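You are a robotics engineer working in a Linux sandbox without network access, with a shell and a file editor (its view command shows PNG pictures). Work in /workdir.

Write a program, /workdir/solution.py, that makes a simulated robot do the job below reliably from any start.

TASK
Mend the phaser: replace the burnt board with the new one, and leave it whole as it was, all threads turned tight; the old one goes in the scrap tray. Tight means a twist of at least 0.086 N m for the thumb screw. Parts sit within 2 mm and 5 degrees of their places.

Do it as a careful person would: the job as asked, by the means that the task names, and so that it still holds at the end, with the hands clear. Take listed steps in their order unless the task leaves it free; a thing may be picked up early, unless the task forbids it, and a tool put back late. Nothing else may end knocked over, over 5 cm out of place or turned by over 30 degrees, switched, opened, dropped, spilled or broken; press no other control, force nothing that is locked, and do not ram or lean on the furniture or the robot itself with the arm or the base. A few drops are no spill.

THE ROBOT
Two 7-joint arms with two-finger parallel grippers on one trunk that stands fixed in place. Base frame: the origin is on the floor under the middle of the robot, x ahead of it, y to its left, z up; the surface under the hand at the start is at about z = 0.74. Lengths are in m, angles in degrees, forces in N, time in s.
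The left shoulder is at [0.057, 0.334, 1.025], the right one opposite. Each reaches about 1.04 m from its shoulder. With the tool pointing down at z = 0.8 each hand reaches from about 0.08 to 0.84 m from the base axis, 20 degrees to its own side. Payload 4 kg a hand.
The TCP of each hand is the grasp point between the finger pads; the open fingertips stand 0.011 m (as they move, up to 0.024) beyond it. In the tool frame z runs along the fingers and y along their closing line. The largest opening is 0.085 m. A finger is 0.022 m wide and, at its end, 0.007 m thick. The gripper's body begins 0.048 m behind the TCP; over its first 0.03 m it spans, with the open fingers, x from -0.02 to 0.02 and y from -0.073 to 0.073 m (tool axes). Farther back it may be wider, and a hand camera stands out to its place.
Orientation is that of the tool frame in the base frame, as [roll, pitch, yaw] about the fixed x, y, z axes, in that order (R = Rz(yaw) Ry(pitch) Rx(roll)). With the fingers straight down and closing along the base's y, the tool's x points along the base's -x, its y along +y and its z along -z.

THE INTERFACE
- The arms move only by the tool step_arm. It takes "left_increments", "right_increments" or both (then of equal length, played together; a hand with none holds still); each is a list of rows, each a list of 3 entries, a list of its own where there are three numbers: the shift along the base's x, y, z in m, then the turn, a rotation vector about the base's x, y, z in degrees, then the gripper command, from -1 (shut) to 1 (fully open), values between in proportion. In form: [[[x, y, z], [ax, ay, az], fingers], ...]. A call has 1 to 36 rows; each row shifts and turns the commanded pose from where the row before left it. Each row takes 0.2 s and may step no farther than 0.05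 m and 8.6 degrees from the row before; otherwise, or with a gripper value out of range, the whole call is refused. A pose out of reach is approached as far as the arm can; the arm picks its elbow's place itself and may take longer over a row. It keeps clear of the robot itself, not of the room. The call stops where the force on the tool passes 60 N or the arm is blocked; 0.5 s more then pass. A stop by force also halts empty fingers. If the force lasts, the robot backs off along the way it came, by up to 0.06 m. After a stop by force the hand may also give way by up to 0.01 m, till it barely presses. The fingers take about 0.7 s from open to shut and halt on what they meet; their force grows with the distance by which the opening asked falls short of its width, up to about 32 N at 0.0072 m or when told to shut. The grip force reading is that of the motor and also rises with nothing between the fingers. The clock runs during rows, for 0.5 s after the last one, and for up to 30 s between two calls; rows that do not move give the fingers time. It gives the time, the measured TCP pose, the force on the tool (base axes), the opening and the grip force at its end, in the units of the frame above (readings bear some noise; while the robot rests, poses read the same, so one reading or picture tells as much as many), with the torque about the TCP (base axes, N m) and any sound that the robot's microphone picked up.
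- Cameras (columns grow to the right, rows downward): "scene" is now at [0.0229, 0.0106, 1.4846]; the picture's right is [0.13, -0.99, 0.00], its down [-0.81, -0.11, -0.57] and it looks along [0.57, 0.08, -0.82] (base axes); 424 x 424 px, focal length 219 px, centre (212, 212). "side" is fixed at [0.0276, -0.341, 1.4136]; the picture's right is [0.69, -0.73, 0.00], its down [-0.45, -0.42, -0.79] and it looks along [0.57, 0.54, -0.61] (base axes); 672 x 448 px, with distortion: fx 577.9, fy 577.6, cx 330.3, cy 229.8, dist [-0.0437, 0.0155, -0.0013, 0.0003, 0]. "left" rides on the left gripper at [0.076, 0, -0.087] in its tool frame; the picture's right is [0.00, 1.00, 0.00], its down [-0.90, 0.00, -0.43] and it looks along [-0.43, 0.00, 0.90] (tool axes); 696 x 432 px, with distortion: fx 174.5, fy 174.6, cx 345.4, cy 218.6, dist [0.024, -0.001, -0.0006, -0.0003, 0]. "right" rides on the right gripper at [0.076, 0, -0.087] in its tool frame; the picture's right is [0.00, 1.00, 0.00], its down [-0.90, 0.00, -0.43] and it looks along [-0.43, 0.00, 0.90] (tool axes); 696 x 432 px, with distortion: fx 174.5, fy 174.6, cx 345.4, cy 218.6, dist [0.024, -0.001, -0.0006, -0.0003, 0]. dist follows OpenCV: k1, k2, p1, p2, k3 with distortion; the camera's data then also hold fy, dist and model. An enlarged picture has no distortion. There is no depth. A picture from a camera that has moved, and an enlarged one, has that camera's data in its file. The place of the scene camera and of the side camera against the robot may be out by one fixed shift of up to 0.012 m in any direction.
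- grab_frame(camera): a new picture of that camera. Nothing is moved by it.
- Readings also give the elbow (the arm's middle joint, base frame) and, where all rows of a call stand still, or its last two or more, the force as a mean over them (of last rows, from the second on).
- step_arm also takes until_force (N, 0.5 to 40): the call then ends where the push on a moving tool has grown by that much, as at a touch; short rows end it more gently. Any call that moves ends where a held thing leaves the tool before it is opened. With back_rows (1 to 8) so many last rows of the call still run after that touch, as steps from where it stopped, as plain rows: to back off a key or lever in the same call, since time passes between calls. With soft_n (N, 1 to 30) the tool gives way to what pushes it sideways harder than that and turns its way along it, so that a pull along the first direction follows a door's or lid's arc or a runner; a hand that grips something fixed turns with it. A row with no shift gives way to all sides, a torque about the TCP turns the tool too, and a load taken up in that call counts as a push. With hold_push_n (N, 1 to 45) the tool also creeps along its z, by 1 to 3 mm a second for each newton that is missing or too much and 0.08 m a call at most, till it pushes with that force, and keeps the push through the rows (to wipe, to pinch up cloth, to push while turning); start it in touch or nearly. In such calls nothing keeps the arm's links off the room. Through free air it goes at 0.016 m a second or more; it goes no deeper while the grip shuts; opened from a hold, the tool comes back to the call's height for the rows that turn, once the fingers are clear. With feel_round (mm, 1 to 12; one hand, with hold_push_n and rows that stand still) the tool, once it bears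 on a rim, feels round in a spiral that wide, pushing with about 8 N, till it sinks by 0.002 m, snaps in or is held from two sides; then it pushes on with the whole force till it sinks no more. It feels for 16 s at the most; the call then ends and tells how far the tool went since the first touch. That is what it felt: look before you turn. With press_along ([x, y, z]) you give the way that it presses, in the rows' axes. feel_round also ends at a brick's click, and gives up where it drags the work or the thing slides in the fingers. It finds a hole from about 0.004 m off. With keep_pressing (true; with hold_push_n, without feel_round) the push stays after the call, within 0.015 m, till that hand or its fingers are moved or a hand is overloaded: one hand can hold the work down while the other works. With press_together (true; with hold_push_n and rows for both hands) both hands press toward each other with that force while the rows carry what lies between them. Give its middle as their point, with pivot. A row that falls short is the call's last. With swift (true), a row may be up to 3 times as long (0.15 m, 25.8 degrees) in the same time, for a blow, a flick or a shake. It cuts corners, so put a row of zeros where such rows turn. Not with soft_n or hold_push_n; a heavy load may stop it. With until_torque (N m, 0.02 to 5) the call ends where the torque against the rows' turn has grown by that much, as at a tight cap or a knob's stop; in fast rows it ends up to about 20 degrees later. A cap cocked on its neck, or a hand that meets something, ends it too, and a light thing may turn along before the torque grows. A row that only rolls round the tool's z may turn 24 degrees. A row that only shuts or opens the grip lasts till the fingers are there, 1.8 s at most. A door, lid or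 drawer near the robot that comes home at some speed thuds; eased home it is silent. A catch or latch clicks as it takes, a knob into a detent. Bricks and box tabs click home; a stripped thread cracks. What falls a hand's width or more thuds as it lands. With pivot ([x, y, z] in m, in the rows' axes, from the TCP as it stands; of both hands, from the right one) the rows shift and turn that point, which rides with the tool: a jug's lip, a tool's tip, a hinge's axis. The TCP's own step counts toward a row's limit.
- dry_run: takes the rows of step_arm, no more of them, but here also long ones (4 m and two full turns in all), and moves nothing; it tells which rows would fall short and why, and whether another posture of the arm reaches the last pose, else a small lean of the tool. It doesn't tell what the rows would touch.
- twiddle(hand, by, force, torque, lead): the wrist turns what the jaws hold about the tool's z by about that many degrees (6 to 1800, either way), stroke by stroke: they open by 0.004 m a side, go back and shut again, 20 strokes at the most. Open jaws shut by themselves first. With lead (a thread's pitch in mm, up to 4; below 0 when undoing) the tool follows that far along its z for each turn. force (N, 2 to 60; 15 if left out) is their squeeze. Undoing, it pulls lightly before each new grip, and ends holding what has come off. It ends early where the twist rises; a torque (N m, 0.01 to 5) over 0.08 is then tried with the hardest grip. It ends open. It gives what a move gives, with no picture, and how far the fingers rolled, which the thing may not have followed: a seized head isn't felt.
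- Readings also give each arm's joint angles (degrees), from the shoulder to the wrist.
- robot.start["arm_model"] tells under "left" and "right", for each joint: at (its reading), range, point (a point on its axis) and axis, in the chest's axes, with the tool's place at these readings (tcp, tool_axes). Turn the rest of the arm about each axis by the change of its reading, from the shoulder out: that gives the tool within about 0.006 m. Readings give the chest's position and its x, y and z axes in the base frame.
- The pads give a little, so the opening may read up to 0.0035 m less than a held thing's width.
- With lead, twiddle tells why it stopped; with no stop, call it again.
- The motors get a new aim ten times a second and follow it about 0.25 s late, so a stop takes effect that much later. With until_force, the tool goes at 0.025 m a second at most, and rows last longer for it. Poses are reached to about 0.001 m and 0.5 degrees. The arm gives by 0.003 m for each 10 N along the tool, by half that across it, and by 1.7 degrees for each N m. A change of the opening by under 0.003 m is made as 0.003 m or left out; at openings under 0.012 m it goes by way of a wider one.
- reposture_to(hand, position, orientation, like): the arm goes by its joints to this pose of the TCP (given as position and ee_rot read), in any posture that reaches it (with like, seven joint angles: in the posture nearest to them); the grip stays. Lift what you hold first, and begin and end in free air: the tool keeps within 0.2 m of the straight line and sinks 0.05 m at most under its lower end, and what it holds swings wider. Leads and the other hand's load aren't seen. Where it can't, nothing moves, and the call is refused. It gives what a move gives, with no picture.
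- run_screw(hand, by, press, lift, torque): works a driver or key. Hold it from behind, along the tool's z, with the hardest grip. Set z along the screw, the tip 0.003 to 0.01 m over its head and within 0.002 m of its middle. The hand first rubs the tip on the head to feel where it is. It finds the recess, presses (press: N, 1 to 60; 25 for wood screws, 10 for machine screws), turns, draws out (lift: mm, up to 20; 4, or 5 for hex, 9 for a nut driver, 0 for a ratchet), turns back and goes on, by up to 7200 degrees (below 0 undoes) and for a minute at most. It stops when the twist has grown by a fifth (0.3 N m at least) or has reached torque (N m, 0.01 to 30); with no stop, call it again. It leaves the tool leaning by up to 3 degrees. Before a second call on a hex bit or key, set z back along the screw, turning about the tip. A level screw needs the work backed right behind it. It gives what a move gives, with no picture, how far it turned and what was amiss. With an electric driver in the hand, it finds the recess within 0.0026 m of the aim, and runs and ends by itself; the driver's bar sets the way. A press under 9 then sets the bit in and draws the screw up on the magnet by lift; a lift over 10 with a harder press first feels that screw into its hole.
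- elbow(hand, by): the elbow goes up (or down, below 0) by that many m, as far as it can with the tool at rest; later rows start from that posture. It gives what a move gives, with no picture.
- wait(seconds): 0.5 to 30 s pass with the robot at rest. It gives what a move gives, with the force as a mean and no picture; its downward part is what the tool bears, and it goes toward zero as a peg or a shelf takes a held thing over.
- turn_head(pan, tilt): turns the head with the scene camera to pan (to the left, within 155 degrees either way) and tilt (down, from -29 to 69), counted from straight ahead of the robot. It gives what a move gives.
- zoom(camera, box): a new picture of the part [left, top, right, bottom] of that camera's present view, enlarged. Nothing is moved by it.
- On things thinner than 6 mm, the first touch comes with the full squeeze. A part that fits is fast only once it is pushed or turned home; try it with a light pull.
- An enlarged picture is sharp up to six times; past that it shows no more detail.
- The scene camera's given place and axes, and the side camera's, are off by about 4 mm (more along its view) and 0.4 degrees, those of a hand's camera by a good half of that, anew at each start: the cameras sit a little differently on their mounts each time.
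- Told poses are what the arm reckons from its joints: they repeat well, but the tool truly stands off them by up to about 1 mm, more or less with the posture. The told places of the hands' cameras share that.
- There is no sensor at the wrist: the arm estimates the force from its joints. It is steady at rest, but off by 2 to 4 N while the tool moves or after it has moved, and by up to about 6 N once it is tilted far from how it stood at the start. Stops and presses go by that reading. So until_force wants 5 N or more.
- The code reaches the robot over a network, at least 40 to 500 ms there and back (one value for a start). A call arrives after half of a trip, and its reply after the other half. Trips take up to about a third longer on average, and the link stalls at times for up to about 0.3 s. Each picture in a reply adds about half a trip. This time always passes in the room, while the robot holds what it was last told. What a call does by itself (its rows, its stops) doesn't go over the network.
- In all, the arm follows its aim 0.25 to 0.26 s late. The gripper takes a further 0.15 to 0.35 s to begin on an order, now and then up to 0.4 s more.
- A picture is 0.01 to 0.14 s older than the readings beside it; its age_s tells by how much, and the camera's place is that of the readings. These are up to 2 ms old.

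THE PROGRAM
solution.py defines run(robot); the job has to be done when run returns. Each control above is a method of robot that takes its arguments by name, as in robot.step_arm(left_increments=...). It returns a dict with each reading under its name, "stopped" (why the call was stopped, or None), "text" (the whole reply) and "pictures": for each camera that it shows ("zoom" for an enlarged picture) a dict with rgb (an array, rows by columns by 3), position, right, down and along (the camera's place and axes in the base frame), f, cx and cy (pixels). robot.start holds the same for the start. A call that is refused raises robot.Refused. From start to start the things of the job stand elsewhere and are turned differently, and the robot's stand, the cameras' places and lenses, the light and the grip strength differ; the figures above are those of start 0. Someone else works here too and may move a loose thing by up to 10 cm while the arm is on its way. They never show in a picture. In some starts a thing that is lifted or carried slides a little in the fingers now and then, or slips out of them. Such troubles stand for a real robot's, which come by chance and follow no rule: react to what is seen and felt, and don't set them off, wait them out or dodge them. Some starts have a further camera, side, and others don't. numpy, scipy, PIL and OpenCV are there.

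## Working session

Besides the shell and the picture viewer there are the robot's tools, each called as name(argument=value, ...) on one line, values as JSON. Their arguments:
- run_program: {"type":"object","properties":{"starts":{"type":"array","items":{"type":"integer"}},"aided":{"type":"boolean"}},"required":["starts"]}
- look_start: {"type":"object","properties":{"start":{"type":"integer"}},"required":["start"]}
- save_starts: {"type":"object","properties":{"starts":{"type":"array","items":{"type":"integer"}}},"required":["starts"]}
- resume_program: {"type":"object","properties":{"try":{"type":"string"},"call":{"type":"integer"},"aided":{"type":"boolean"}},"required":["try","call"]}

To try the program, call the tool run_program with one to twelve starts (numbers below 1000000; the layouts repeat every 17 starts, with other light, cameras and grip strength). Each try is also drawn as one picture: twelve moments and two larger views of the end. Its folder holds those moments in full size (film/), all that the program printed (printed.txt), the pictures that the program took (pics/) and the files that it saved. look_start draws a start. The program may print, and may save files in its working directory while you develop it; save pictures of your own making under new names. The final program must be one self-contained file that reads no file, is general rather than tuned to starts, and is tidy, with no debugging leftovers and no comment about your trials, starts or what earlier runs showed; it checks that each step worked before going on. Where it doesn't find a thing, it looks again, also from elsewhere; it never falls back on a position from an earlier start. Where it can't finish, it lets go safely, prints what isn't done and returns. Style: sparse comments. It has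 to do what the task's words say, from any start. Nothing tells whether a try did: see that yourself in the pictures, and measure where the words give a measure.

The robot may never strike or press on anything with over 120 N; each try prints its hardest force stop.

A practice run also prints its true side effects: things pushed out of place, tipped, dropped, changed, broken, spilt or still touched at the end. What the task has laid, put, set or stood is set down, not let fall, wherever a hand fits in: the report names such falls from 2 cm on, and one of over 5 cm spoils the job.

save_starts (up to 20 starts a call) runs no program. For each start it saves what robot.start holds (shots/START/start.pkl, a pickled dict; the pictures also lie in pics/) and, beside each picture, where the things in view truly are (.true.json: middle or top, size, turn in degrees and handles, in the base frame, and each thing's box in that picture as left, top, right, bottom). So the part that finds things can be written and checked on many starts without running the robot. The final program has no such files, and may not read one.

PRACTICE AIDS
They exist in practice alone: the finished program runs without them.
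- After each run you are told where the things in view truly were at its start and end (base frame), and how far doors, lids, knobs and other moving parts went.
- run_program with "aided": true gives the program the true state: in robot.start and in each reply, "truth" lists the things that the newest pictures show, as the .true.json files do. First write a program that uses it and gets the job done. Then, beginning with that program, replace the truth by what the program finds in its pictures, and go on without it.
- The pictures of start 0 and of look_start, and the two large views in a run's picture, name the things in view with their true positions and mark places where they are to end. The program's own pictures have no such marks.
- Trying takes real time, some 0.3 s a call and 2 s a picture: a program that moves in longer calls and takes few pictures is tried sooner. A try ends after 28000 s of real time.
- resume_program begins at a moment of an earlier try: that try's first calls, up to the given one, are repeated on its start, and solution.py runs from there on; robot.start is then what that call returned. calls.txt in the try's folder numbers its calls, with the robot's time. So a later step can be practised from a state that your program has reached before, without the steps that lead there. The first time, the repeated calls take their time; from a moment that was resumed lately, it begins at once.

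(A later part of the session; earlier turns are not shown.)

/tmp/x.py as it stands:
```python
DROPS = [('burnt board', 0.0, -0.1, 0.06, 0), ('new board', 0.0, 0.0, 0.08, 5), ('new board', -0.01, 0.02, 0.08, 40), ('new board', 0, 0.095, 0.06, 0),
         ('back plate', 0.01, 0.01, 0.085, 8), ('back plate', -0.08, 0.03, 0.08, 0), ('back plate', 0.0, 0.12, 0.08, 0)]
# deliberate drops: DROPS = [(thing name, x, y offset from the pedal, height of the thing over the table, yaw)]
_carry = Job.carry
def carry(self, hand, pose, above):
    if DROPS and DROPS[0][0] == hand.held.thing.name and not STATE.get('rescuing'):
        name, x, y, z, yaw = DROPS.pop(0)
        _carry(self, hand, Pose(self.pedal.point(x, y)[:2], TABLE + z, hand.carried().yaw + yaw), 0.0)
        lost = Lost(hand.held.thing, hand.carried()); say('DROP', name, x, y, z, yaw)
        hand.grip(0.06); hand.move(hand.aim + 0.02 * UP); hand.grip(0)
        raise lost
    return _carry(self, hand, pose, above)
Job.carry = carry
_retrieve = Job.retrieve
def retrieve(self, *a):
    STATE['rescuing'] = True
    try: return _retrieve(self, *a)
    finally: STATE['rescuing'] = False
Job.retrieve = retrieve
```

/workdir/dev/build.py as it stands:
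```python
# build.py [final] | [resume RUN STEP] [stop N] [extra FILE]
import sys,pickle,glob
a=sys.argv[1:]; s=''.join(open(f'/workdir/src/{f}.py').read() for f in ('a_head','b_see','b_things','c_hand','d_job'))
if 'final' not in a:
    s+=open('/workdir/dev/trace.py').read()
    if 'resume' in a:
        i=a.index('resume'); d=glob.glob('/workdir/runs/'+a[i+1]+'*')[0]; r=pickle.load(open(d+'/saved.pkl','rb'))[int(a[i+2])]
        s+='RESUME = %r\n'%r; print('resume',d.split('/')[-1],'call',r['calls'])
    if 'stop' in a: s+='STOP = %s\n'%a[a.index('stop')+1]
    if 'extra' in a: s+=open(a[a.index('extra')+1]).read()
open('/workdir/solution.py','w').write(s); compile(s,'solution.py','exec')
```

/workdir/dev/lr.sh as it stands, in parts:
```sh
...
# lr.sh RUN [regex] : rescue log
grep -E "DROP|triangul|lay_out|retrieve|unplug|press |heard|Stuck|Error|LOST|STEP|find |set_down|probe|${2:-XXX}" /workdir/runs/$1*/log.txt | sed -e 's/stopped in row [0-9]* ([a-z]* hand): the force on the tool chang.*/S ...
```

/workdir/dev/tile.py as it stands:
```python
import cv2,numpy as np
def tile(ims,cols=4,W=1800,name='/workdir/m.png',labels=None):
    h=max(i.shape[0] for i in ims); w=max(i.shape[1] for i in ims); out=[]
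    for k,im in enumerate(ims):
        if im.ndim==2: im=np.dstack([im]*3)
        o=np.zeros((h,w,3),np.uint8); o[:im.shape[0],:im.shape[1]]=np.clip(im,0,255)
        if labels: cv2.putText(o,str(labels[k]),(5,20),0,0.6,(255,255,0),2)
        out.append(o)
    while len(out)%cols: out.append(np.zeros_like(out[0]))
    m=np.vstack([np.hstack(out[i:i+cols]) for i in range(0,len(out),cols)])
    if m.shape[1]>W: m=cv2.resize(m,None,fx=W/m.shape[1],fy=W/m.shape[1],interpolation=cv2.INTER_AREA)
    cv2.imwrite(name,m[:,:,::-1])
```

run_program(starts=[62,63,64,65,66,67,68,69,70,71,72,73])

```text
start 62: the program ran to its end; ended at 859 s after 332 calls; force stops 0; side effects: none; picture: runs/045_start62/film.png
truly, at the start (base frame, m): back plate middle [0.55, -0.06, 0.813], turned -90.0 degrees; new board middle [0.363, 0.048, 0.752], turned -108.0 degrees; thumb screw middle [0.55, -0.007, 0.813], turned -90.0 degrees; thumb screw middle [0.55, -0.113, 0.813], turned -90.0 degrees; scrap top [0.612, -0.243, 0.744], turned -90.0 degrees; pole piece middle [0.532, -0.346, 0.759], turned -90.0 degrees; pole piece middle [0.532, -0.378, 0.759], turned -90.0 degrees; pole piece middle [0.568, -0.346, 0.759], turned -90.0 degrees; pole piece middle [0.568, -0.378, 0.759], turned -90.0 degrees; pole piece middle [0.532, -0.41, 0.759], turned -90.0 degrees; pole piece middle [0.568, -0.41, 0.759], turned -90.0 degrees; screw block middle [0.505, -0.23, 0.749], turned -90.0 degrees; pole block middle [0.55, -0.394, 0.748], turned -90.0 degrees; pole piece middle [0.532, -0.442, 0.759], turned -90.0 degrees; pole piece middle [0.568, -0.442, 0.759], turned -90.0 degrees; scrap tray middle [0.612, -0.243, 0.751], turned -90.0 degrees
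truly, at the end (base frame, m): back plate middle [0.55, -0.059, 0.813], turned -90.0 degrees; new board middle [0.55, -0.046, 0.792], turned -90.0 degrees; thumb screw middle [0.549, -0.007, 0.813], turned 40.0 degrees; thumb screw middle [0.55, -0.112, 0.813], turned 34.0 degrees; burnt board middle [0.609, -0.243, 0.756], turned -90.0 degrees; scrap top [0.612, -0.243, 0.744], turned -90.0 degrees; bush nut middle [0.495, 0.399, 0.752], turned -39.0 degrees; bone top nut middle [0.515, 0.351, 0.753], turned 0.0 degrees; bush nut middle [0.495, 0.441, 0.752], turned -56.0 degrees; pole piece middle [0.532, -0.346, 0.759], turned -90.0 degrees; pole piece middle [0.532, -0.378, 0.759], turned -90.0 degrees; ukulele neck middle [0.41, 0.548, 0.767], turned -90.0 degrees; pole piece middle [0.532, -0.41, 0.759], turned -90.0 degrees; bush washer middle [0.533, 0.399, 0.757], turned -90.0 degrees; pole piece middle [0.532, -0.442, 0.759], turned -90.0 degrees; bush nut middle [0.495, 0.483, 0.752], turned -73.0 degrees
ran through at 859 s

start 63: the program ran to its end; ended at 908 s after 330 calls; force stops 0; side effects: none; picture: runs/045_start63/film.png
truly, at the start (base frame, m): back plate middle [0.6, -0.06, 0.813], turned -90.0 degrees; new board middle [0.681, 0.182, 0.752], turned 56.0 degrees; thumb screw middle [0.6, -0.007, 0.813], turned -90.0 degrees; thumb screw middle [0.6, -0.112, 0.813], turned -90.0 degrees; scrap top [0.662, -0.243, 0.744], turned -90.0 degrees; screw block middle [0.555, -0.23, 0.749], turned -90.0 degrees; pole piece middle [0.582, -0.346, 0.759], turned -90.0 degrees; pole piece middle [0.582, -0.378, 0.759], turned -90.0 degrees; pole piece middle [0.618, -0.346, 0.759], turned -90.0 degrees; pole piece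 middle [0.582, -0.41, 0.759], turned -90.0 degrees; pole piece middle [0.618, -0.378, 0.759], turned -90.0 degrees; phaser pedal middle [0.6, -0.06, 0.783], turned -90.0 degrees; pole block middle [0.6, -0.394, 0.748], turned -90.0 degrees; pole piece middle [0.618, -0.41, 0.759], turned -90.0 degrees; scrap tray middle [0.662, -0.243, 0.751], turned -90.0 degrees; pole piece middle [0.582, -0.442, 0.759], turned -90.0 degrees
truly, at the end (base frame, m): back plate middle [0.6, -0.061, 0.813], turned -90.0 degrees; new board middle [0.6, -0.046, 0.792], turned -90.0 degrees; thumb screw middle [0.6, -0.008, 0.813], turned 60.0 degrees; thumb screw middle [0.6, -0.113, 0.813], turned 51.0 degrees; burnt board middle [0.66, -0.242, 0.756], turned -90.0 degrees; scrap top [0.662, -0.243, 0.744], turned -90.0 degrees; ukulele neck middle [0.46, 0.548, 0.767], turned -90.0 degrees; bush nut middle [0.545, 0.399, 0.752], turned -39.0 degrees; bush nut middle [0.545, 0.441, 0.752], turned -56.0 degrees; bone top nut middle [0.565, 0.351, 0.753], turned 0.0 degrees; neck stand middle [0.46, 0.532, 0.748], turned -90.0 degrees; pole piece middle [0.582, -0.346, 0.759], turned -90.0 degrees; pole piece middle [0.582, -0.378, 0.759], turned -90.0 degrees; pole piece middle [0.582, -0.41, 0.759], turned -90.0 degrees; bush washer middle [0.583, 0.399, 0.757], turned -90.0 degrees; bush nut middle [0.545, 0.483, 0.752], turned -73.0 degrees
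ran through at 908 s

start 64: the program ran to its end; ended at 890 s after 339 calls; force stops 0; side effects: none; picture: runs/045_start64/film.png
truly, at the start (base frame, m): back plate middle [0.65, 0.09, 0.813], turned -90.0 degrees; new board middle [0.506, 0.11, 0.752], turned -31.0 degrees; thumb screw middle [0.65, 0.143, 0.813], turned -90.0 degrees; thumb screw middle [0.65, 0.038, 0.813], turned -90.0 degrees; scrap top [0.712, -0.093, 0.744], turned -90.0 degrees; pole piece middle [0.632, -0.196, 0.759], turned -90.0 degrees; pole piece middle [0.632, -0.228, 0.759], turned -90.0 degrees; screw block middle [0.605, -0.08, 0.749], turned -90.0 degrees; pole piece middle [0.632, -0.26, 0.759], turned -90.0 degrees; pole piece middle [0.668, -0.196, 0.759], turned -90.0 degrees; pole piece middle [0.668, -0.228, 0.759], turned -90.0 degrees; pole piece middle [0.632, -0.292, 0.759], turned -90.0 degrees; pole block middle [0.65, -0.244, 0.748], turned -90.0 degrees; pole piece middle [0.668, -0.26, 0.759], turned -90.0 degrees; pole piece middle [0.668, -0.292, 0.759], turned -90.0 degrees; scrap tray middle [0.712, -0.093, 0.751], turned -90.0 degrees
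truly, at the end (base frame, m): back plate middle [0.65, 0.09, 0.813], turned -90.0 degrees; new board middle [0.65, 0.104, 0.792], turned -90.0 degrees; thumb screw middle [0.649, 0.143, 0.813], turned 128.0 degrees; thumb screw middle [0.65, 0.038, 0.813], turned 44.0 degrees; burnt board middle [0.709, -0.093, 0.756], turned -90.0 degrees; scrap top [0.712, -0.093, 0.744], turned -90.0 degrees; pole piece middle [0.632, -0.292, 0.759], turned -90.0 degrees; pole piece middle [0.632, -0.26, 0.759], turned -90.0 degrees; bone top nut middle [0.615, 0.501, 0.753], turned 0.0 degrees; pole piece middle [0.632, -0.228, 0.759], turned -90.0 degrees; bush nut middle [0.595, 0.549, 0.752], turned -39.0 degrees; pole piece middle [0.668, -0.292, 0.759], turned -90.0 degrees; pole piece middle [0.632, -0.196, 0.759], turned -90.0 degrees; pole block middle [0.65, -0.244, 0.748], turned -90.0 degrees; pole piece middle [0.668, -0.26, 0.759], turned -90.0 degrees; bush washer middle [0.633, 0.549, 0.757], turned -90.0 degrees
ran through at 890 s

start 65: the program ran to its end; ended at 957 s after 322 calls; force stops 0; side effects: none; picture: runs/045_start65/film.png
truly, at the start (base frame, m): back plate middle [0.6, -0.01, 0.813], turned -90.0 degrees; new board middle [0.578, 0.141, 0.752], turned 51.0 degrees; thumb screw middle [0.6, 0.043, 0.813], turned -90.0 degrees; thumb screw middle [0.6, -0.062, 0.813], turned -90.0 degrees; scrap top [0.662, -0.193, 0.744], turned -90.0 degrees; phaser pedal middle [0.6, -0.01, 0.783], turned -90.0 degrees; screw block middle [0.555, -0.18, 0.749], turned -90.0 degrees; bone top nut middle [0.565, 0.401, 0.753], turned 0.0 degrees; pole piece middle [0.582, -0.296, 0.759], turned -90.0 degrees; pole piece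 middle [0.582, -0.328, 0.759], turned -90.0 degrees; pole piece middle [0.618, -0.296, 0.759], turned -90.0 degrees; pole piece middle [0.582, -0.36, 0.759], turned -90.0 degrees; pole piece middle [0.618, -0.328, 0.759], turned -90.0 degrees; bush nut middle [0.545, 0.449, 0.752], turned -39.0 degrees; scrap tray middle [0.662, -0.193, 0.751], turned -90.0 degrees; bush washer middle [0.583, 0.449, 0.757], turned -90.0 degrees
truly, at the end (base frame, m): back plate middle [0.6, -0.01, 0.813], turned -90.0 degrees; new board middle [0.6, 0.005, 0.792], turned -90.0 degrees; thumb screw middle [0.599, 0.043, 0.813], turned 47.0 degrees; thumb screw middle [0.6, -0.062, 0.813], turned 48.0 degrees; burnt board middle [0.66, -0.192, 0.756], turned -90.0 degrees; scrap top [0.662, -0.193, 0.744], turned -90.0 degrees; bush nut middle [0.545, 0.449, 0.752], turned -39.0 degrees; bone top nut middle [0.565, 0.401, 0.753], turned 0.0 degrees; pole piece middle [0.582, -0.36, 0.759], turned -90.0 degrees; pole piece middle [0.582, -0.328, 0.759], turned -90.0 degrees; pole piece middle [0.582, -0.392, 0.759], turned -90.0 degrees; pole piece middle [0.582, -0.296, 0.759], turned -90.0 degrees; bush nut middle [0.545, 0.491, 0.752], turned -56.0 degrees; ukulele neck middle [0.46, 0.598, 0.767], turned -90.0 degrees; bush washer middle [0.583, 0.449, 0.757], turned -90.0 degrees; pole block middle [0.6, -0.344, 0.748], turned -90.0 degrees
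ran through at 957 s

start 66: the program ran to its end; ended at 877 s after 326 calls; force stops 0; side effects: none; picture: runs/045_start66/film.png
truly, at the start (base frame, m): back plate middle [0.6, -0.01, 0.813], turned -90.0 degrees; new board middle [0.655, 0.186, 0.752], turned -120.0 degrees; thumb screw middle [0.6, 0.043, 0.813], turned -90.0 degrees; thumb screw middle [0.6, -0.062, 0.813], turned -90.0 degrees; scrap top [0.662, -0.193, 0.744], turned -90.0 degrees; pole piece middle [0.582, -0.296, 0.759], turned -90.0 degrees; screw block middle [0.555, -0.18, 0.749], turned -90.0 degrees; pole piece middle [0.582, -0.328, 0.759], turned -90.0 degrees; pole piece middle [0.618, -0.296, 0.759], turned -90.0 degrees; pole piece middle [0.582, -0.36, 0.759], turned -90.0 degrees; pole piece middle [0.618, -0.328, 0.759], turned -90.0 degrees; pole block middle [0.6, -0.344, 0.748], turned -90.0 degrees; pole piece middle [0.618, -0.36, 0.759], turned -90.0 degrees; pole piece middle [0.582, -0.392, 0.759], turned -90.0 degrees; scrap tray middle [0.662, -0.193, 0.751], turned -90.0 degrees; pole piece middle [0.618, -0.392, 0.759], turned -90.0 degrees
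truly, at the end (base frame, m): back plate middle [0.599, -0.009, 0.813], turned -90.0 degrees; new board middle [0.599, 0.005, 0.792], turned -90.0 degrees; thumb screw middle [0.599, 0.043, 0.813], turned 49.0 degrees; thumb screw middle [0.6, -0.062, 0.813], turned 38.0 degrees; burnt board middle [0.66, -0.192, 0.756], turned -89.0 degrees; scrap top [0.662, -0.193, 0.744], turned -90.0 degrees; bush nut middle [0.545, 0.449, 0.752], turned -39.0 degrees; bone top nut middle [0.565, 0.401, 0.753], turned 0.0 degrees; pole piece middle [0.582, -0.36, 0.759], turned -90.0 degrees; pole piece middle [0.582, -0.392, 0.759], turned -90.0 degrees; pole piece middle [0.582, -0.328, 0.759], turned -90.0 degrees; pole piece middle [0.582, -0.296, 0.759], turned -90.0 degrees; bush nut middle [0.545, 0.491, 0.752], turned -56.0 degrees; ukulele neck middle [0.46, 0.598, 0.767], turned -90.0 degrees; bush washer middle [0.583, 0.449, 0.757], turned -90.0 degrees; pole block middle [0.6, -0.344, 0.748], turned -90.0 degrees
ran through at 877 s

start 67: the program ran to its end; ended at 856 s after 330 calls; force stops 0; side effects: none; picture: runs/045_start67/film.png
truly, at the start (base frame, m): back plate middle [0.55, -0.01, 0.813], turned -90.0 degrees; new board middle [0.43, 0.026, 0.752], turned 76.0 degrees; thumb screw middle [0.55, 0.043, 0.813], turned -90.0 degrees; thumb screw middle [0.55, -0.062, 0.813], turned -90.0 degrees; scrap top [0.612, -0.193, 0.744], turned -90.0 degrees; pole piece middle [0.532, -0.296, 0.759], turned -90.0 degrees; pole piece middle [0.532, -0.328, 0.759], turned -90.0 degrees; pole piece middle [0.568, -0.296, 0.759], turned -90.0 degrees; screw block middle [0.505, -0.18, 0.749], turned -90.0 degrees; pole piece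 middle [0.568, -0.328, 0.759], turned -90.0 degrees; phaser pedal middle [0.55, -0.01, 0.783], turned -90.0 degrees; pole piece middle [0.532, -0.36, 0.759], turned -90.0 degrees; pole piece middle [0.568, -0.36, 0.759], turned -90.0 degrees; pole block middle [0.55, -0.344, 0.748], turned -90.0 degrees; pole piece middle [0.532, -0.392, 0.759], turned -90.0 degrees; pole piece middle [0.568, -0.392, 0.759], turned -90.0 degrees
truly, at the end (base frame, m): back plate middle [0.549, -0.009, 0.813], turned -90.0 degrees; new board middle [0.55, 0.005, 0.792], turned -90.0 degrees; thumb screw middle [0.549, 0.043, 0.813], turned 48.0 degrees; thumb screw middle [0.55, -0.062, 0.813], turned 43.0 degrees; burnt board middle [0.611, -0.193, 0.756], turned -90.0 degrees; scrap top [0.612, -0.193, 0.744], turned -90.0 degrees; bone top nut middle [0.515, 0.401, 0.753], turned 0.0 degrees; pole piece middle [0.532, -0.36, 0.759], turned -90.0 degrees; bush nut middle [0.495, 0.449, 0.752], turned -39.0 degrees; pole piece middle [0.532, -0.392, 0.759], turned -90.0 degrees; pole piece middle [0.532, -0.328, 0.759], turned -90.0 degrees; pole piece middle [0.532, -0.296, 0.759], turned -90.0 degrees; bush washer middle [0.533, 0.449, 0.757], turned -90.0 degrees; bush nut middle [0.495, 0.491, 0.752], turned -56.0 degrees; pole piece middle [0.568, -0.36, 0.759], turned -90.0 degrees; pole block middle [0.55, -0.344, 0.748], turned -90.0 degrees
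ran through at 856 s

start 68: the program ran to its end; ended at 877 s after 331 calls; force stops 0; side effects: none; picture: runs/045_start68/film.png
truly, at the start (base frame, m): back plate middle [0.55, 0.04, 0.813], turned -90.0 degrees; new board middle [0.582, 0.253, 0.752], turned 123.0 degrees; thumb screw middle [0.55, 0.093, 0.813], turned -90.0 degrees; thumb screw middle [0.55, -0.013, 0.813], turned -90.0 degrees; scrap top [0.612, -0.143, 0.744], turned -90.0 degrees; pole piece middle [0.532, -0.246, 0.759], turned -90.0 degrees; pole piece middle [0.568, -0.246, 0.759], turned -90.0 degrees; pole piece middle [0.532, -0.278, 0.759], turned -90.0 degrees; pole piece middle [0.568, -0.278, 0.759], turned -90.0 degrees; pole piece middle [0.532, -0.31, 0.759], turned -90.0 degrees; screw block middle [0.505, -0.13, 0.749], turned -90.0 degrees; pole piece middle [0.568, -0.31, 0.759], turned -90.0 degrees; pole block middle [0.55, -0.294, 0.748], turned -90.0 degrees; pole piece middle [0.532, -0.342, 0.759], turned -90.0 degrees; pole piece middle [0.568, -0.342, 0.759], turned -90.0 degrees; scrap tray middle [0.612, -0.143, 0.751], turned -90.0 degrees
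truly, at the end (base frame, m): back plate middle [0.549, 0.041, 0.813], turned -90.0 degrees; new board middle [0.55, 0.054, 0.792], turned -90.0 degrees; thumb screw middle [0.549, 0.093, 0.813], turned 48.0 degrees; thumb screw middle [0.55, -0.012, 0.813], turned 35.0 degrees; burnt board middle [0.61, -0.141, 0.756], turned -90.0 degrees; scrap top [0.612, -0.143, 0.744], turned -90.0 degrees; pole piece middle [0.532, -0.342, 0.759], turned -90.0 degrees; pole piece middle [0.532, -0.31, 0.759], turned -90.0 degrees; bone top nut middle [0.515, 0.451, 0.753], turned 0.0 degrees; pole piece middle [0.532, -0.278, 0.759], turned -90.0 degrees; bush nut middle [0.495, 0.499, 0.752], turned -39.0 degrees; pole piece middle [0.532, -0.246, 0.759], turned -90.0 degrees; pole piece middle [0.568, -0.342, 0.759], turned -90.0 degrees; pole piece middle [0.568, -0.31, 0.759], turned -90.0 degrees; pole block middle [0.55, -0.294, 0.748], turned -90.0 degrees; pole piece middle [0.568, -0.278, 0.759], turned -90.0 degrees
ran through at 876 s

start 69: the program ran to its end; ended at 1067 s after 384 calls; force stops 0; side effects: none; picture: runs/045_start69/film.png
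truly, at the start (base frame, m): back plate middle [0.65, -0.06, 0.813], turned -90.0 degrees; new board middle [0.7, 0.105, 0.752], turned -19.0 degrees; thumb screw middle [0.65, -0.007, 0.813], turned -90.0 degrees; thumb screw middle [0.65, -0.112, 0.813], turned -90.0 degrees; scrap top [0.712, -0.243, 0.744], turned -90.0 degrees; screw block middle [0.605, -0.23, 0.749], turned -90.0 degrees; pole piece middle [0.632, -0.346, 0.759], turned -90.0 degrees; pole piece middle [0.632, -0.378, 0.759], turned -90.0 degrees; pole piece middle [0.632, -0.41, 0.759], turned -90.0 degrees; pole piece middle [0.668, -0.346, 0.759], turned -90.0 degrees; pole piece middle [0.668, -0.378, 0.759], turned -90.0 degrees; pole piece middle [0.632, -0.442, 0.759], turned -90.0 degrees; pole block middle [0.65, -0.394, 0.748], turned -90.0 degrees; pole piece middle [0.668, -0.41, 0.759], turned -90.0 degrees; phaser pedal middle [0.65, -0.06, 0.783], turned -90.0 degrees; pole piece middle [0.668, -0.442, 0.759], turned -90.0 degrees
truly, at the end (base frame, m): back plate middle [0.649, -0.059, 0.813], turned -90.0 degrees; new board middle [0.65, -0.045, 0.792], turned -90.0 degrees; thumb screw middle [0.649, -0.007, 0.813], turned 48.0 degrees; thumb screw middle [0.65, -0.112, 0.813], turned 65.0 degrees; burnt board middle [0.71, -0.242, 0.756], turned -90.0 degrees; scrap top [0.712, -0.243, 0.744], turned -90.0 degrees; ukulele neck middle [0.51, 0.548, 0.767], turned -90.0 degrees; neck stand middle [0.51, 0.532, 0.748], turned -90.0 degrees; bush nut middle [0.595, 0.399, 0.752], turned -39.0 degrees; bush nut middle [0.595, 0.441, 0.752], turned -56.0 degrees; bone top nut middle [0.615, 0.351, 0.753], turned 0.0 degrees; pole piece middle [0.632, -0.346, 0.759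], turned -90.0 degrees; pole piece middle [0.632, -0.378, 0.759], turned -90.0 degrees; bush nut middle [0.595, 0.483, 0.752], turned -73.0 degrees; pole piece middle [0.632, -0.41, 0.759], turned -90.0 degrees; bush washer middle [0.633, 0.399, 0.757], turned -90.0 degrees
ran through at 1067 s

start 70: the program ran to its end; ended at 1026 s after 362 calls; force stops 0; side effects: none; picture: runs/045_start70/film.png
truly, at the start (base frame, m): back plate middle [0.55, -0.06, 0.813], turned -90.0 degrees; new board middle [0.309, 0.004, 0.752], turned -45.0 degrees; thumb screw middle [0.55, -0.007, 0.813], turned -90.0 degrees; thumb screw middle [0.55, -0.112, 0.813], turned -90.0 degrees; scrap top [0.612, -0.243, 0.744], turned -90.0 degrees; pole piece middle [0.532, -0.346, 0.759], turned -90.0 degrees; screw block middle [0.505, -0.23, 0.749], turned -90.0 degrees; pole piece middle [0.532, -0.378, 0.759], turned -90.0 degrees; pole piece middle [0.568, -0.346, 0.759], turned -90.0 degrees; pole piece middle [0.568, -0.378, 0.759], turned -90.0 degrees; pole piece middle [0.532, -0.41, 0.759], turned -90.0 degrees; pole piece middle [0.568, -0.41, 0.759], turned -90.0 degrees; pole block middle [0.55, -0.394, 0.748], turned -90.0 degrees; pole piece middle [0.532, -0.442, 0.759], turned -90.0 degrees; phaser pedal middle [0.55, -0.06, 0.783], turned -90.0 degrees; scrap tray middle [0.612, -0.243, 0.751], turned -90.0 degrees
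truly, at the end (base frame, m): back plate middle [0.55, -0.06, 0.813], turned -90.0 degrees; new board middle [0.55, -0.046, 0.792], turned -90.0 degrees; thumb screw middle [0.549, -0.008, 0.813], turned 50.0 degrees; thumb screw middle [0.549, -0.113, 0.813], turned 31.0 degrees; burnt board middle [0.611, -0.243, 0.756], turned -97.0 degrees; scrap top [0.612, -0.243, 0.744], turned -90.0 degrees; bush nut middle [0.495, 0.399, 0.752], turned -39.0 degrees; bone top nut middle [0.515, 0.351, 0.753], turned 0.0 degrees; bush nut middle [0.495, 0.441, 0.752], turned -56.0 degrees; pole piece middle [0.532, -0.346, 0.759], turned -90.0 degrees; pole piece middle [0.532, -0.378, 0.759], turned -90.0 degrees; ukulele neck middle [0.41, 0.548, 0.767], turned -90.0 degrees; pole piece middle [0.532, -0.41, 0.759], turned -90.0 degrees; bush washer middle [0.533, 0.399, 0.757], turned -90.0 degrees; pole piece middle [0.532, -0.442, 0.759], turned -90.0 degrees; bush nut middle [0.495, 0.483, 0.752], turned -73.0 degrees
ran through at 1026 s

start 71: the program ran to its end; ended at 931 s after 347 calls; force stops 0; side effects: none; picture: runs/045_start71/film.png
truly, at the start (base frame, m): back plate middle [0.6, -0.01, 0.813], turned -90.0 degrees; new board middle [0.663, 0.225, 0.752], turned -143.0 degrees; thumb screw middle [0.6, 0.043, 0.813], turned -90.0 degrees; thumb screw middle [0.6, -0.062, 0.813], turned -90.0 degrees; scrap top [0.662, -0.193, 0.744], turned -90.0 degrees; screw block middle [0.555, -0.18, 0.749], turned -90.0 degrees; pole piece middle [0.582, -0.296, 0.759], turned -90.0 degrees; pole piece middle [0.582, -0.328, 0.759], turned -90.0 degrees; pole piece middle [0.618, -0.296, 0.759], turned -90.0 degrees; pole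 piece middle [0.582, -0.36, 0.759], turned -90.0 degrees; pole piece middle [0.618, -0.328, 0.759], turned -90.0 degrees; pole block middle [0.6, -0.344, 0.748], turned -90.0 degrees; pole piece middle [0.618, -0.36, 0.759], turned -90.0 degrees; pole piece middle [0.582, -0.392, 0.759], turned -90.0 degrees; scrap tray middle [0.662, -0.193, 0.751], turned -90.0 degrees; phaser pedal middle [0.6, -0.01, 0.783], turned -90.0 degrees
truly, at the end (base frame, m): back plate middle [0.6, -0.01, 0.813], turned -90.0 degrees; new board middle [0.6, 0.004, 0.792], turned -89.0 degrees; thumb screw middle [0.599, 0.042, 0.813], turned 51.0 degrees; thumb screw middle [0.601, -0.063, 0.813], turned 35.0 degrees; burnt board middle [0.662, -0.194, 0.756], turned -90.0 degrees; scrap top [0.662, -0.193, 0.744], turned -90.0 degrees; bush nut middle [0.545, 0.449, 0.752], turned -39.0 degrees; bone top nut middle [0.565, 0.401, 0.753], turned 0.0 degrees; pole piece middle [0.582, -0.36, 0.759], turned -90.0 degrees; pole piece middle [0.582, -0.392, 0.759], turned -90.0 degrees; pole piece middle [0.582, -0.328, 0.759], turned -90.0 degrees; pole piece middle [0.582, -0.296, 0.759], turned -90.0 degrees; bush nut middle [0.545, 0.491, 0.752], turned -56.0 degrees; ukulele neck middle [0.46, 0.598, 0.767], turned -90.0 degrees; bush washer middle [0.583, 0.449, 0.757], turned -90.0 degrees; pole block middle [0.6, -0.344, 0.748], turned -90.0 degrees
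ran through at 931 s

start 72: the program ran to its end; ended at 948 s after 330 calls; force stops 0; side effects: none; picture: runs/045_start72/film.png
truly, at the start (base frame, m): back plate middle [0.7, -0.06, 0.813], turned -90.0 degrees; new board middle [0.589, 0.098, 0.752], turned 140.0 degrees; thumb screw middle [0.7, -0.007, 0.813], turned -90.0 degrees; thumb screw middle [0.7, -0.112, 0.813], turned -90.0 degrees; scrap top [0.762, -0.243, 0.744], turned -90.0 degrees; screw block middle [0.655, -0.23, 0.749], turned -90.0 degrees; pole piece middle [0.682, -0.346, 0.759], turned -90.0 degrees; pole piece middle [0.682, -0.378, 0.759], turned -90.0 degrees; pole piece middle [0.682, -0.41, 0.759], turned -90.0 degrees; pole piece middle [0.718, -0.346, 0.759], turned -90.0 degrees; pole piece middle [0.718, -0.378, 0.759], turned -90.0 degrees; pole piece middle [0.682, -0.442, 0.759], turned -90.0 degrees; pole block middle [0.7, -0.394, 0.748], turned -90.0 degrees; pole piece middle [0.718, -0.41, 0.759], turned -90.0 degrees; phaser pedal middle [0.7, -0.06, 0.783], turned -90.0 degrees; pole piece middle [0.718, -0.442, 0.759], turned -90.0 degrees
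truly, at the end (base frame, m): back plate middle [0.7, -0.06, 0.813], turned -90.0 degrees; new board middle [0.699, -0.046, 0.792], turned -90.0 degrees; thumb screw middle [0.699, -0.007, 0.813], turned 54.0 degrees; thumb screw middle [0.7, -0.112, 0.813], turned 37.0 degrees; burnt board middle [0.761, -0.243, 0.756], turned -90.0 degrees; scrap top [0.762, -0.243, 0.744], turned -90.0 degrees; ukulele neck middle [0.56, 0.548, 0.767], turned -90.0 degrees; neck stand middle [0.56, 0.532, 0.748], turned -90.0 degrees; bush nut middle [0.645, 0.399, 0.752], turned -39.0 degrees; bush nut middle [0.645, 0.441, 0.752], turned -56.0 degrees; bone top nut middle [0.665, 0.351, 0.753], turned 0.0 degrees; bush nut middle [0.645, 0.483, 0.752], turned -73.0 degrees; pole piece middle [0.682, -0.346, 0.759], turned -90.0 degrees; pole piece middle [0.682, -0.378, 0.759], turned -90.0 degrees; pole piece middle [0.682, -0.41, 0.759], turned -90.0 degrees; bush washer middle [0.683, 0.399, 0.757], turned -90.0 degrees
ran through at 948 s

start 73: the program ran to its end; ended at 866 s after 344 calls; force stops 0; side effects: none; picture: runs/045_start73/film.png
truly, at the start (base frame, m): back plate middle [0.55, -0.01, 0.813], turned -90.0 degrees; new board middle [0.44, 0.178, 0.752], turned -11.0 degrees; thumb screw middle [0.55, 0.043, 0.813], turned -90.0 degrees; thumb screw middle [0.55, -0.063, 0.813], turned -90.0 degrees; scrap top [0.612, -0.193, 0.744], turned -90.0 degrees; phaser pedal middle [0.55, -0.01, 0.783], turned -90.0 degrees; screw block middle [0.505, -0.18, 0.749], turned -90.0 degrees; pole piece middle [0.532, -0.296, 0.759], turned -90.0 degrees; pole piece middle [0.568, -0.296, 0.759], turned -90.0 degrees; pole piece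 middle [0.532, -0.328, 0.759], turned -90.0 degrees; scrap tray middle [0.612, -0.193, 0.751], turned -90.0 degrees; pole piece middle [0.568, -0.328, 0.759], turned -90.0 degrees; pole piece middle [0.532, -0.36, 0.759], turned -90.0 degrees; pole block middle [0.55, -0.344, 0.748], turned -90.0 degrees; pole piece middle [0.568, -0.36, 0.759], turned -90.0 degrees; bone top nut middle [0.515, 0.401, 0.753], turned 0.0 degrees
truly, at the end (base frame, m): back plate middle [0.55, -0.01, 0.813], turned -90.0 degrees; new board middle [0.55, 0.004, 0.792], turned -90.0 degrees; thumb screw middle [0.549, 0.042, 0.813], turned 53.0 degrees; thumb screw middle [0.549, -0.063, 0.813], turned 44.0 degrees; burnt board middle [0.61, -0.193, 0.756], turned -90.0 degrees; scrap top [0.612, -0.193, 0.744], turned -90.0 degrees; bone top nut middle [0.515, 0.401, 0.753], turned 0.0 degrees; pole piece middle [0.532, -0.36, 0.759], turned -90.0 degrees; bush nut middle [0.495, 0.449, 0.752], turned -39.0 degrees; pole piece middle [0.532, -0.328, 0.759], turned -90.0 degrees; pole piece middle [0.532, -0.392, 0.759], turned -90.0 degrees; pole piece middle [0.532, -0.296, 0.759], turned -90.0 degrees; bush washer middle [0.533, 0.449, 0.757], turned -90.0 degrees; bush nut middle [0.495, 0.491, 0.752], turned -56.0 degrees; pole piece middle [0.568, -0.36, 0.759], turned -90.0 degrees; pole block middle [0.55, -0.344, 0.748], turned -90.0 degrees
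ran through at 866 s
```

```bash
cd /workdir && python dev/dg.py 045 && for s in $(seq 62 73); do echo -n "$s: "; grep -E "'by': 720" runs/045_start$s/log.txt | sed -e 's/.*fingers rolled: \([-0-9]*\).*strokes: \([0-9]*\)\( | stopped: .*torque asked for\)\?.*/\1/' | tr '\n' ' '; grep -E " press l 22" runs/045_start$s/log.txt | sed -e 's/  */ /g' -e 's/.*press l//' | cut -c1-200 | tr '\n' ' '; echo; done
```

```text
045_start62 probes -0.2 -0.2 0.6 0.2 0.2 | s2 slid [1.5, 0.0, 0.0, 0.0]
045_start63 probes -0.7 -0.6 0.8 -0.1 -0.1 | 
045_start64 probes -0.7 -0.9 0.1 -0.5 0.2 | s1 slid [-1.3, -0.4, 0.0, 0.0]; s5 pick x0 False; s5 again
045_start65 probes -1.1 -1.1 -0.5 -1.1 -0.9 | 
045_start66 probes -0.7 -0.6 0.1 -0.4 -0.3 | s5 slid [1.3, 0.0, 0.0, -0.4]
045_start67 probes -0.6 -0.4 0.4 -0.2 -0.0 | s6 pick x0 False; s6 again
045_start68 probes -0.9 -0.8 0.4 -0.2 -0.1 | s7 slid [-0.8, 1.4, 0.0, 0.0]
045_start69 probes 0.1 -0.1 0.3 -0.2 -0.1 | s3 LOST in set_down (back plate <495.3 -61.0 771.8 y-0.1>); s3 retrieve; s3 again; s6 LOST in put_plate_on (back plate <517.6 -60.8 826.1 y-0.0>); s6 retrieve; s6 again; s6 LOST in put_plate_on (back plate <493.4 -61.9 804.9 y-6.3>); s6 retrieve; s6 again; s7 slid [-0.4, 1.7, 0.0, 0.0]
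045_start70 probes -0.5 -0.6 0.4 -0.4 -0.2 | s1 slid [-1.9, -0.4, 0.0, 0.0]; s3 LOST in set_down (back plate <500.2 -67.4 836.5 y0.3>); s3 retrieve; s3 lay_out; s3 retrieve; s3 again
045_start71 probes 0.3 0.4 0.1 -0.1 -0.1 | s2 slid [1.4, -0.1, 0.0, 0.0]
045_start72 probes -0.8 -0.7 0.2 -0.4 -0.2 | s5 slid [-0.7, -1.3, 0.0, -0.6]
045_start73 probes -0.4 -0.4 0.4 -0.0 -0.1 | s6 pick x0 False; s6 again
62: 290 2 2 284 2 2  22 n 4 dpos [ 0.2 -0.1 -0.3] daim [ -0.3 0. -12. ] F [-5.9 -0.4 24.9] 
63: 280 2 2 299 2 2  22 n 7 dpos [ 0.6 -1. -5.5] daim [ -0.6 1.3 -21. ] F [-2.2 1.8 25.6] 
64: 290 2 2 301 2 2  22 n 5 dpos [ 0.3 0. -0.3] daim [ -0.4 0.1 -15. ] F [-1.4 1.6 23.8] 
65: 305 2 2 315 2 2  22 n 7 dpos [ 0.6 -1.2 -6.2] daim [ -1.5 0.4 -21. ] F [-1.4 1.9 23.4] 
66: 295 2 2 289 2 2  22 n 6 dpos [ 3.1 -0.4 -1.6] daim [ -2.7 0.5 -18. ] F [ 5.7 -1.8 25.8] 
67: 305 2 2 273 2 2  22 n 5 dpos [ 2.6 -1.2 -1.5] daim [ -1.9 0.5 -15. ] F [ 2.8 -2.5 23.4] 
68: 295 2 2 289 2 2  22 n 5 dpos [-1.2 -0.1 -0.5] daim [ 0.6 0.2 -15. ] F [-5.7 4.7 26.1] 
69: 305 2 2 274 2 2  22 n 8 dpos [-2.2 -0.8 -6.4] daim [ 1.6 1.5 -21. ] F [-14.1 5.3 23.1] 
70: 300 2 2 284 2 2  22 n 5 dpos [-1.6 -1.1 -1.2] daim [ -0.1 0.2 -15. ] F [-5.2 5.1 27. ] 
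71: 295 2 2 289 2 2  22 n 7 dpos [ 2.4 -1. -1.9] daim [ -4.3 0.7 -21. ] F [ 7.2 -2.2 25.2] 
72: 295 2 3 289 13 2 2  22 n 7 dpos [ 3. -0.9 -1.6] daim [ -3.2 1.8 -21. ] F [ 2.7 1.1 22.7] 
73: 305 2 2 306 2 2  22 n 4 dpos [-0.1 -0. -0.6] daim [ -0.2 0. -12. ] F [-4.3 3.5 23.3] 
```

```bash
cd /workdir && cat dev/x_drop.py dev/lr.sh dev/tt.sh dev/show.py; awk '/=== STEP 3/{on=1} /=== STEP 4/{on=0} on' runs/045_start70/log.txt | sed -e 's/  */ /g' | cut -c1-190 | grep -v "spot v"
```

```text
# deliberate drops: DROPS = [(thing name, x, y offset from the pedal, height of the thing over the table, yaw)]
_carry = Job.carry
def carry(self, hand, pose, above):
    if DROPS and DROPS[0][0] == hand.held.thing.name and not STATE.get('rescuing'):
        name, x, y, z, yaw = DROPS.pop(0)
        _carry(self, hand, Pose(self.pedal.point(x, y)[:2], TABLE + z, hand.carried().yaw + yaw), 0.0)
        lost = Lost(hand.held.thing, hand.carried()); say('DROP', name, x, y, z, yaw)
        hand.grip(0.06); hand.move(hand.aim + 0.02 * UP); hand.grip(0)
        raise lost
    return _carry(self, hand, pose, above)
Job.carry = carry
_retrieve = Job.retrieve
def retrieve(self, *a):
    STATE['rescuing'] = True
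    try: return _retrieve(self, *a)
    finally: STATE['rescuing'] = False
Job.retrieve = retrieve
#!/bin/bash
# lr.sh RUN [regex] : rescue log
grep -E "DROP|triangul|lay_out|retrieve|unplug|press |heard|Stuck|Error|LOST|STEP|find |set_down|probe|${2:-XXX}" /workdir/runs/$1*/log.txt | sed -e 's/stopped in row [0-9]* ([a-z]* hand): the force on the tool chang.*/STOP/' -e "s/{'until_force': \([0-9]*\)}/uf\1/" -e 's/  */ /g' | cut -c1-170
#!/bin/bash
for w in burnt new back; do grep -o -E 'T v[0-9]+ .*' /workdir/runs/$1*/log.txt | grep $w | sed -E "s/T (v[0-9]+).*($w [^;]*).*/\1 \2/" | uniq -f1 | tr '\n' ';'; echo; done
# show.py RUN n n n ... : views with their fits
import sys,pickle,glob; sys.path.insert(0,'/workdir/dev')
from tile import *
for f in ('a_head','b_see','b_things'): exec(open(f'/workdir/src/{f}.py').read())
np.set_printoptions(precision=2,suppress=True,linewidth=200)
def rundir(r): return glob.glob('/workdir/runs/'+r)[0] if glob.glob('/workdir/runs/'+r) else glob.glob('/workdir/runs/'+r+'*')[0]
def load(r,n):
    d=rundir(r); p=dict(pickle.load(open(d+'/pics.pkl','rb'))[n]); p['rgb']=cv2.imread(d+'/v%03d.png'%n)[:,:,::-1].copy()
    t=p['tool']; return View(p,(0,0,0),t and (t[0],Rot.from_quat(t[1]),t[2])),p
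def draw(v,outline,pose,im=None,col=(0,255,255)):
    im=v.rgb.copy() if im is None else im
    pts,_=placed(outline,pose); ok=v.shows(pts)
    for (u,w),k in zip(v.project(pts)-0.5,ok): cv2.circle(im,(int(u*16),int(w*16)),16,col if k else (255,0,255),-1,cv2.LINE_AA,4)
    return im
def sheet(ims,cols=2,w=640,out='/workdir/m.png'):
    ims=[cv2.resize(i,(w,int(w*i.shape[0]/i.shape[1])),interpolation=cv2.INTER_AREA) for i in ims]; h=max(i.shape[0] for i in ims)
    rows=(len(ims)+cols-1)//cols; S=np.zeros((rows*h,cols*w,3),np.uint8)
    for k,i in enumerate(ims): S[k//cols*h:k//cols*h+i.shape[0],k%cols*w:k%cols*w+w]=i
    cv2.imwrite(out,S[:,:,::-1])
if __name__=='__main__':
    ims=[]; r=None; cols=2
    for a in sys.argv[1:]:
        if a.startswith('c'): cols=int(a[1:]); continue
        if '_' in a: r=a; continue
        v,p=load(r,int(a)); im=v.rgb.copy()
        for o,g,f,q in p['fits']: draw(v,o,Pose(*f),im)
        cv2.putText(im,'%s v%s'%(r,a),(5,20),0,0.6,(255,255,0),2); ims.append(im)
    sheet(ims,cols,1280//cols)
 316 #92 === STEP 3 taking the plate off
 316 #92 take_plate_off 
 316 #92 free_spot (R) 0.066
 322 #97 -> [0.4038 -0.0786]
 325 #98 locate R pedal
 328 #100 fit v15 118 <550.3 -61.4 811.5 y0.4> q0.74 from <549.5 -61.5 811.5 y-0.0>
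 328 #100 -> <550.3 -61.4 811.5 y0.4>
 328 #100 pick R back plate <550.3 -61.4 811.5 y0.4> 0.3895 [0.0000 -0.0000]
 333 #103 * r {'until_force': 8} [549.7 -61.9 812.7] [179.9, 0.2, -179.7] F [-2.5, 0.7, 0.9] w 0.0605 
 335 #104 settled [-0.2 -0.2 0.1] lean [ 0. -0.] yaw 0.4 J [5, 54, -47, 78, 41, 65, 123]
 337 #105 -> True
 337 #105 set_down R <403.8 -78.6 746.2 y0.1>
 339 #106 * r {} [499.6 -67.4 838.7] [-180.0, 0.4, -179.7] F [-1.0, 0.3, 0.5] w 0.0 stopped in row 6 (right hand): the held thing left the tool; the commanded pose is now the measured one
 339 #106 LOST in set_down (back plate <500.2 -67.4 836.5 y0.3>)
 339 #106 LOST in take_plate_off (back plate <500.2 -67.4 836.5 y0.3>)
 339 #106 retrieve back plate
 339 #106 sight R back plate
 339 #106 both_sides R <500.2 -67.4 770.0 y0.3> 0.16 0
 349 #112 -> (v16 v17)
 349 #112 triangulate ((v16 v17) back plate <500.2 -67.4 836.5 y0.3>) -> <528.7 -69.3 813.0 y2.9>
 349 #112 -> <528.7 -69.3 813.0 y2.9>
 349 #112 lay_out back plate
 349 #112 free_spot (R L) 0.066
 370 #116 -> [0.4038 -0.0786]
 370 #116 sight R back plate
 370 #116 both_sides R <528.7 -69.3 770.0 y2.9> 0.16 0
 383 #122 -> (v19 v20)
 383 #122 triangulate ((v19 v20) back plate <528.7 -69.3 813.0 y2.9>) -> <528.8 -69.5 813.0 y3.2>
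 383 #122 -> <528.8 -69.5 813.0 y3.2>
 410 #126 * r {'until_force': 6} [529. -69.6 807.3] [-179.9, 0.0, -176.9] F [-0.4, 0.5, 2.3] w 0.0683 stopped in row 19 (right hand): the force on the tool change
 413 #128 set_down R <403.8 -78.6 746.2 y3.2> 0.025
 422 #131 * r {'until_force': 6} [404.4 -77.8 744.5] [-180.0, 0.0, -176.8] F [-0.9, 1.5, 4.2] w 0.0441 
 425 #133 -> False
 425 #133 -> False
 425 #133 retrieve back plate
 425 #133 sight R back plate
 425 #133 both_sides R <403.8 -78.8 770.0 y3.2> 0.16 0
 436 #139 -> (v21 v22)
 436 #139 triangulate ((v21 v22) back plate <403.8 -78.8 746.2 y3.2>) -> <404.3 -78.6 745.0 y3.2>
 436 #139 -> <404.3 -78.6 745.0 y3.2>
 436 #139 locate R back plate <404.3 -78.6 746.2 y3.2>
 457 #141 fit v23 276 <404.4 -78.3 746.2 y3.2> q0.60 from <403.7 -78.3 746.2 y3.2>
 457 #141 -> <404.4 -78.3 746.2 y3.2>
 457 #141 -> <404.4 -78.3 746.2 y3.2>
 457 #141 take_plate_off 
 457 #141 -> True
```

```bash
cd /workdir && grep -h -B1 "LOST in" runs/0[234]*/log.txt | grep "left the tool" | sed -e 's/  */ /g' | cut -c1-130 | sort -u | head -30; cat > dev/mkdrop.sh <<'EOF'
#!/bin/bash
# mkdrop.sh RUN STEP "DROPS" 
(echo "DROPS = $3"; cat /workdir/dev/x_drop.py) > /tmp/x.py; python /workdir/dev/build.py resume $1 $2 stop $(($2+1)) extra /tmp/x.py
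EOF
chmod +x dev/mkdrop.sh; dev/mkdrop.sh 045_start68 3 "[('back plate', -0.04, 0, 0.096, 0)]"
```

```text
 1153 #480 * r {} [ 549.7 -113.8 798.6] [-179.9, -0.1, 179.7] F [-0.7, -0.3, 0.4] w 0.0317 stopped in row 6 (right hand): the held
 1266 #531 * r {} [599.2 -85.2 798.5] [179.8, 0.1, -176.0] F [1.0, 1.0, 0.0] w 0.0317 stopped in row 6 (right hand): the held thin
 322 #109 * r {} [503.7 -11.3 837.9] [-179.9, 0.3, -179.8] F [-1.2, -1.1, 1.0] w 0.0204 stopped in row 6 (right hand): the held th
 329 #102 * r {} [450.5 -11.6 820. ] [-179.9, 0.3, -179.9] F [0.3, 0.1, 1.4] w 0.0329 stopped in row 12 (right hand): the held thi
 339 #106 * r {} [499.6 -67.4 838.7] [-180.0, 0.4, -179.7] F [-1.0, 0.3, 0.5] w 0.0 stopped in row 6 (right hand): the held thing 
 340 #104 * r {} [ 429.3 -163. 838.6] [-180.0, 0.3, -179.9] F [2.1, 2.7, 0.5] w 0.0103 stopped in row 11 (right hand): the held th
 341 #112 * l {} [648. 260.1 821.2] [-179.8, 0.2, -179.9] F [-0.1, -1.3, -0.7] w 0.0281 stopped in row 13 (left hand): the held th
 351 #104 * r {} [495.2 -61. 774. ] [180.0, -0.2, 179.9] F [-0.9, 0.3, 1.3] w 0.0208 stopped in row 4 (right hand): the held thing
 358 #110 * r {} [540.1 -62.4 805.3] [-179.7, 0.2, -179.7] F [0.3, -0.4, -0.2] w 0.0176 stopped in row 13 (right hand): the held t
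 398 #158 * r {} [442.5 -13.9 805.7] [-179.9, 0.0, -179.9] F [-0.9, 0.2, 0.9] w 0.0279 stopped in row 13 (right hand): the held th
 407 #157 * r {} [424.5 -56.7 812.5] [179.9, 0.0, 4.0] F [2.8, 0.3, -1.7] w 0.0 stopped in row 7 (right hand): the held thing left
 412 #160 * l {} [678.4 41.7 841.6] [180.0, 0.4, -138.6] F [-1.4, 0.0, 1.0] w 0.0 heard: thud | stopped in row 10 (left hand): the
 488 #196 * r {} [454.5 -5.8 790.2] [180.0, 0.0, 179.8] F [1.7, -0.6, 0.0] w 0.0331 stopped in row 5 (right hand): the held thing 
 537 #190 * r {} [507. 12.3 776.6] [179.9, 0.1, -179.7] F [1.4, -0.4, 1.6] w 0.0 stopped in row 3 (right hand): the held thing lef
 557 #218 * r {} [517.8 -60.9 827.9] [179.8, 0.0, 180.0] F [-2.0, 0.1, 0.5] w 0.0243 stopped in row 8 (right hand): the held thing
 596 #248 * r {} [401.2 -10.6 801.5] [179.7, 0.4, -179.9] F [-2.4, 0.3, 0.6] w 0.012 stopped in row 6 (right hand): the held thing
 607 #242 * r {} [493.2 -61.4 807.4] [-179.8, 0.2, 173.7] F [-1.3, 0.6, -3.5] w 0.0243 stopped in row 7 (right hand): the held thi
resume 045_start68 call 84
```

resume_program(try="045_start68", call=84, aided=true)

```text
start 68: the program ran to its end; ended at 435 s after 71 calls; force stops 0; side effects: none; picture: runs/046_start68/film.png
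truly, at the start (base frame, m): back plate middle [0.55, 0.04, 0.813], turned -90.0 degrees; new board middle [0.582, 0.253, 0.752], turned 123.0 degrees; thumb screw middle [0.55, 0.093, 0.813], turned -90.0 degrees; thumb screw middle [0.55, -0.013, 0.813], turned -90.0 degrees; scrap top [0.612, -0.143, 0.744], turned -90.0 degrees; pole piece middle [0.532, -0.246, 0.759], turned -90.0 degrees; pole piece middle [0.568, -0.246, 0.759], turned -90.0 degrees; pole piece middle [0.532, -0.278, 0.759], turned -90.0 degrees; pole piece middle [0.568, -0.278, 0.759], turned -90.0 degrees; pole piece middle [0.532, -0.31, 0.759], turned -90.0 degrees; screw block middle [0.505, -0.13, 0.749], turned -90.0 degrees; pole piece middle [0.568, -0.31, 0.759], turned -90.0 degrees; pole block middle [0.55, -0.294, 0.748], turned -90.0 degrees; pole piece middle [0.532, -0.342, 0.759], turned -90.0 degrees; pole piece middle [0.568, -0.342, 0.759], turned -90.0 degrees; scrap tray middle [0.612, -0.143, 0.751], turned -90.0 degrees
truly, at the end (base frame, m): back plate middle [0.414, 0.041, 0.748], turned -97.0 degrees; new board middle [0.582, 0.253, 0.752], turned 123.0 degrees; thumb screw middle [0.505, -0.107, 0.759], turned 91.0 degrees; thumb screw middle [0.505, -0.152, 0.759], turned 88.0 degrees; burnt board middle [0.55, 0.054, 0.792], turned -90.0 degrees; scrap top [0.612, -0.143, 0.744], turned -90.0 degrees; pole piece middle [0.532, -0.342, 0.759], turned -90.0 degrees; pole piece middle [0.532, -0.31, 0.759], turned -90.0 degrees; pole piece middle [0.532, -0.278, 0.759], turned -90.0 degrees; bone top nut middle [0.515, 0.451, 0.753], turned 0.0 degrees; bush nut middle [0.495, 0.499, 0.752], turned -39.0 degrees; pole piece middle [0.532, -0.246, 0.759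], turned -90.0 degrees; pole piece middle [0.568, -0.342, 0.759], turned -90.0 degrees; pole piece middle [0.568, -0.31, 0.759], turned -90.0 degrees; pole block middle [0.55, -0.294, 0.748], turned -90.0 degrees; pole piece middle [0.568, -0.278, 0.759], turned -90.0 degrees
Stopped: the back plate can't be found. Not done: taking the plate off.
ran through at 435 s
```

```bash
cd /workdir && dev/lr.sh 046 | head -20; dev/tt.sh 046; python dev/show.py 046_start68 2 3
```

```text
 297 #88 === STEP 3 taking the plate off
 319 #104 set_down R <395.8 42.6 746.2 y0.0>
 321 #105 DROP back plate -0.04 0 0.096 0
 325 #108 LOST in set_down (back plate <510.3 39.9 836.1 y0.5>)
 325 #108 LOST in take_plate_off (back plate <510.3 39.9 836.1 y0.5>)
 325 #108 retrieve back plate
 334 #114 triangulate ((v2 v3) back plate <510.3 39.9 836.1 y0.5>) -> None
 334 #114 find back plate <510.3 39.9 746.2 y0.5>
 362 #124 triangulate ((v5 v6) back plate <577.2 44.6 746.2 y90.0>) -> None
 362 #124 find back plate <577.2 44.6 746.2 y90.0>
 393 #134 triangulate ((v8 v9) back plate <578.1 44.1 746.2 y90.0>) -> None
 393 #134 find back plate <578.1 44.1 746.2 y90.0>
 434 #153 <run_path>.Stuck: the back plate can't be found
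 434 #153 <run_path>.Stuck: the back plate can't be found
v2 burnt 550 54 792 y0 t0;
v0 new 582 253 752 y213 t0;
v0 back 550 39 813 y0 t0;v2 back 414 41 748 y-7 t180;
```

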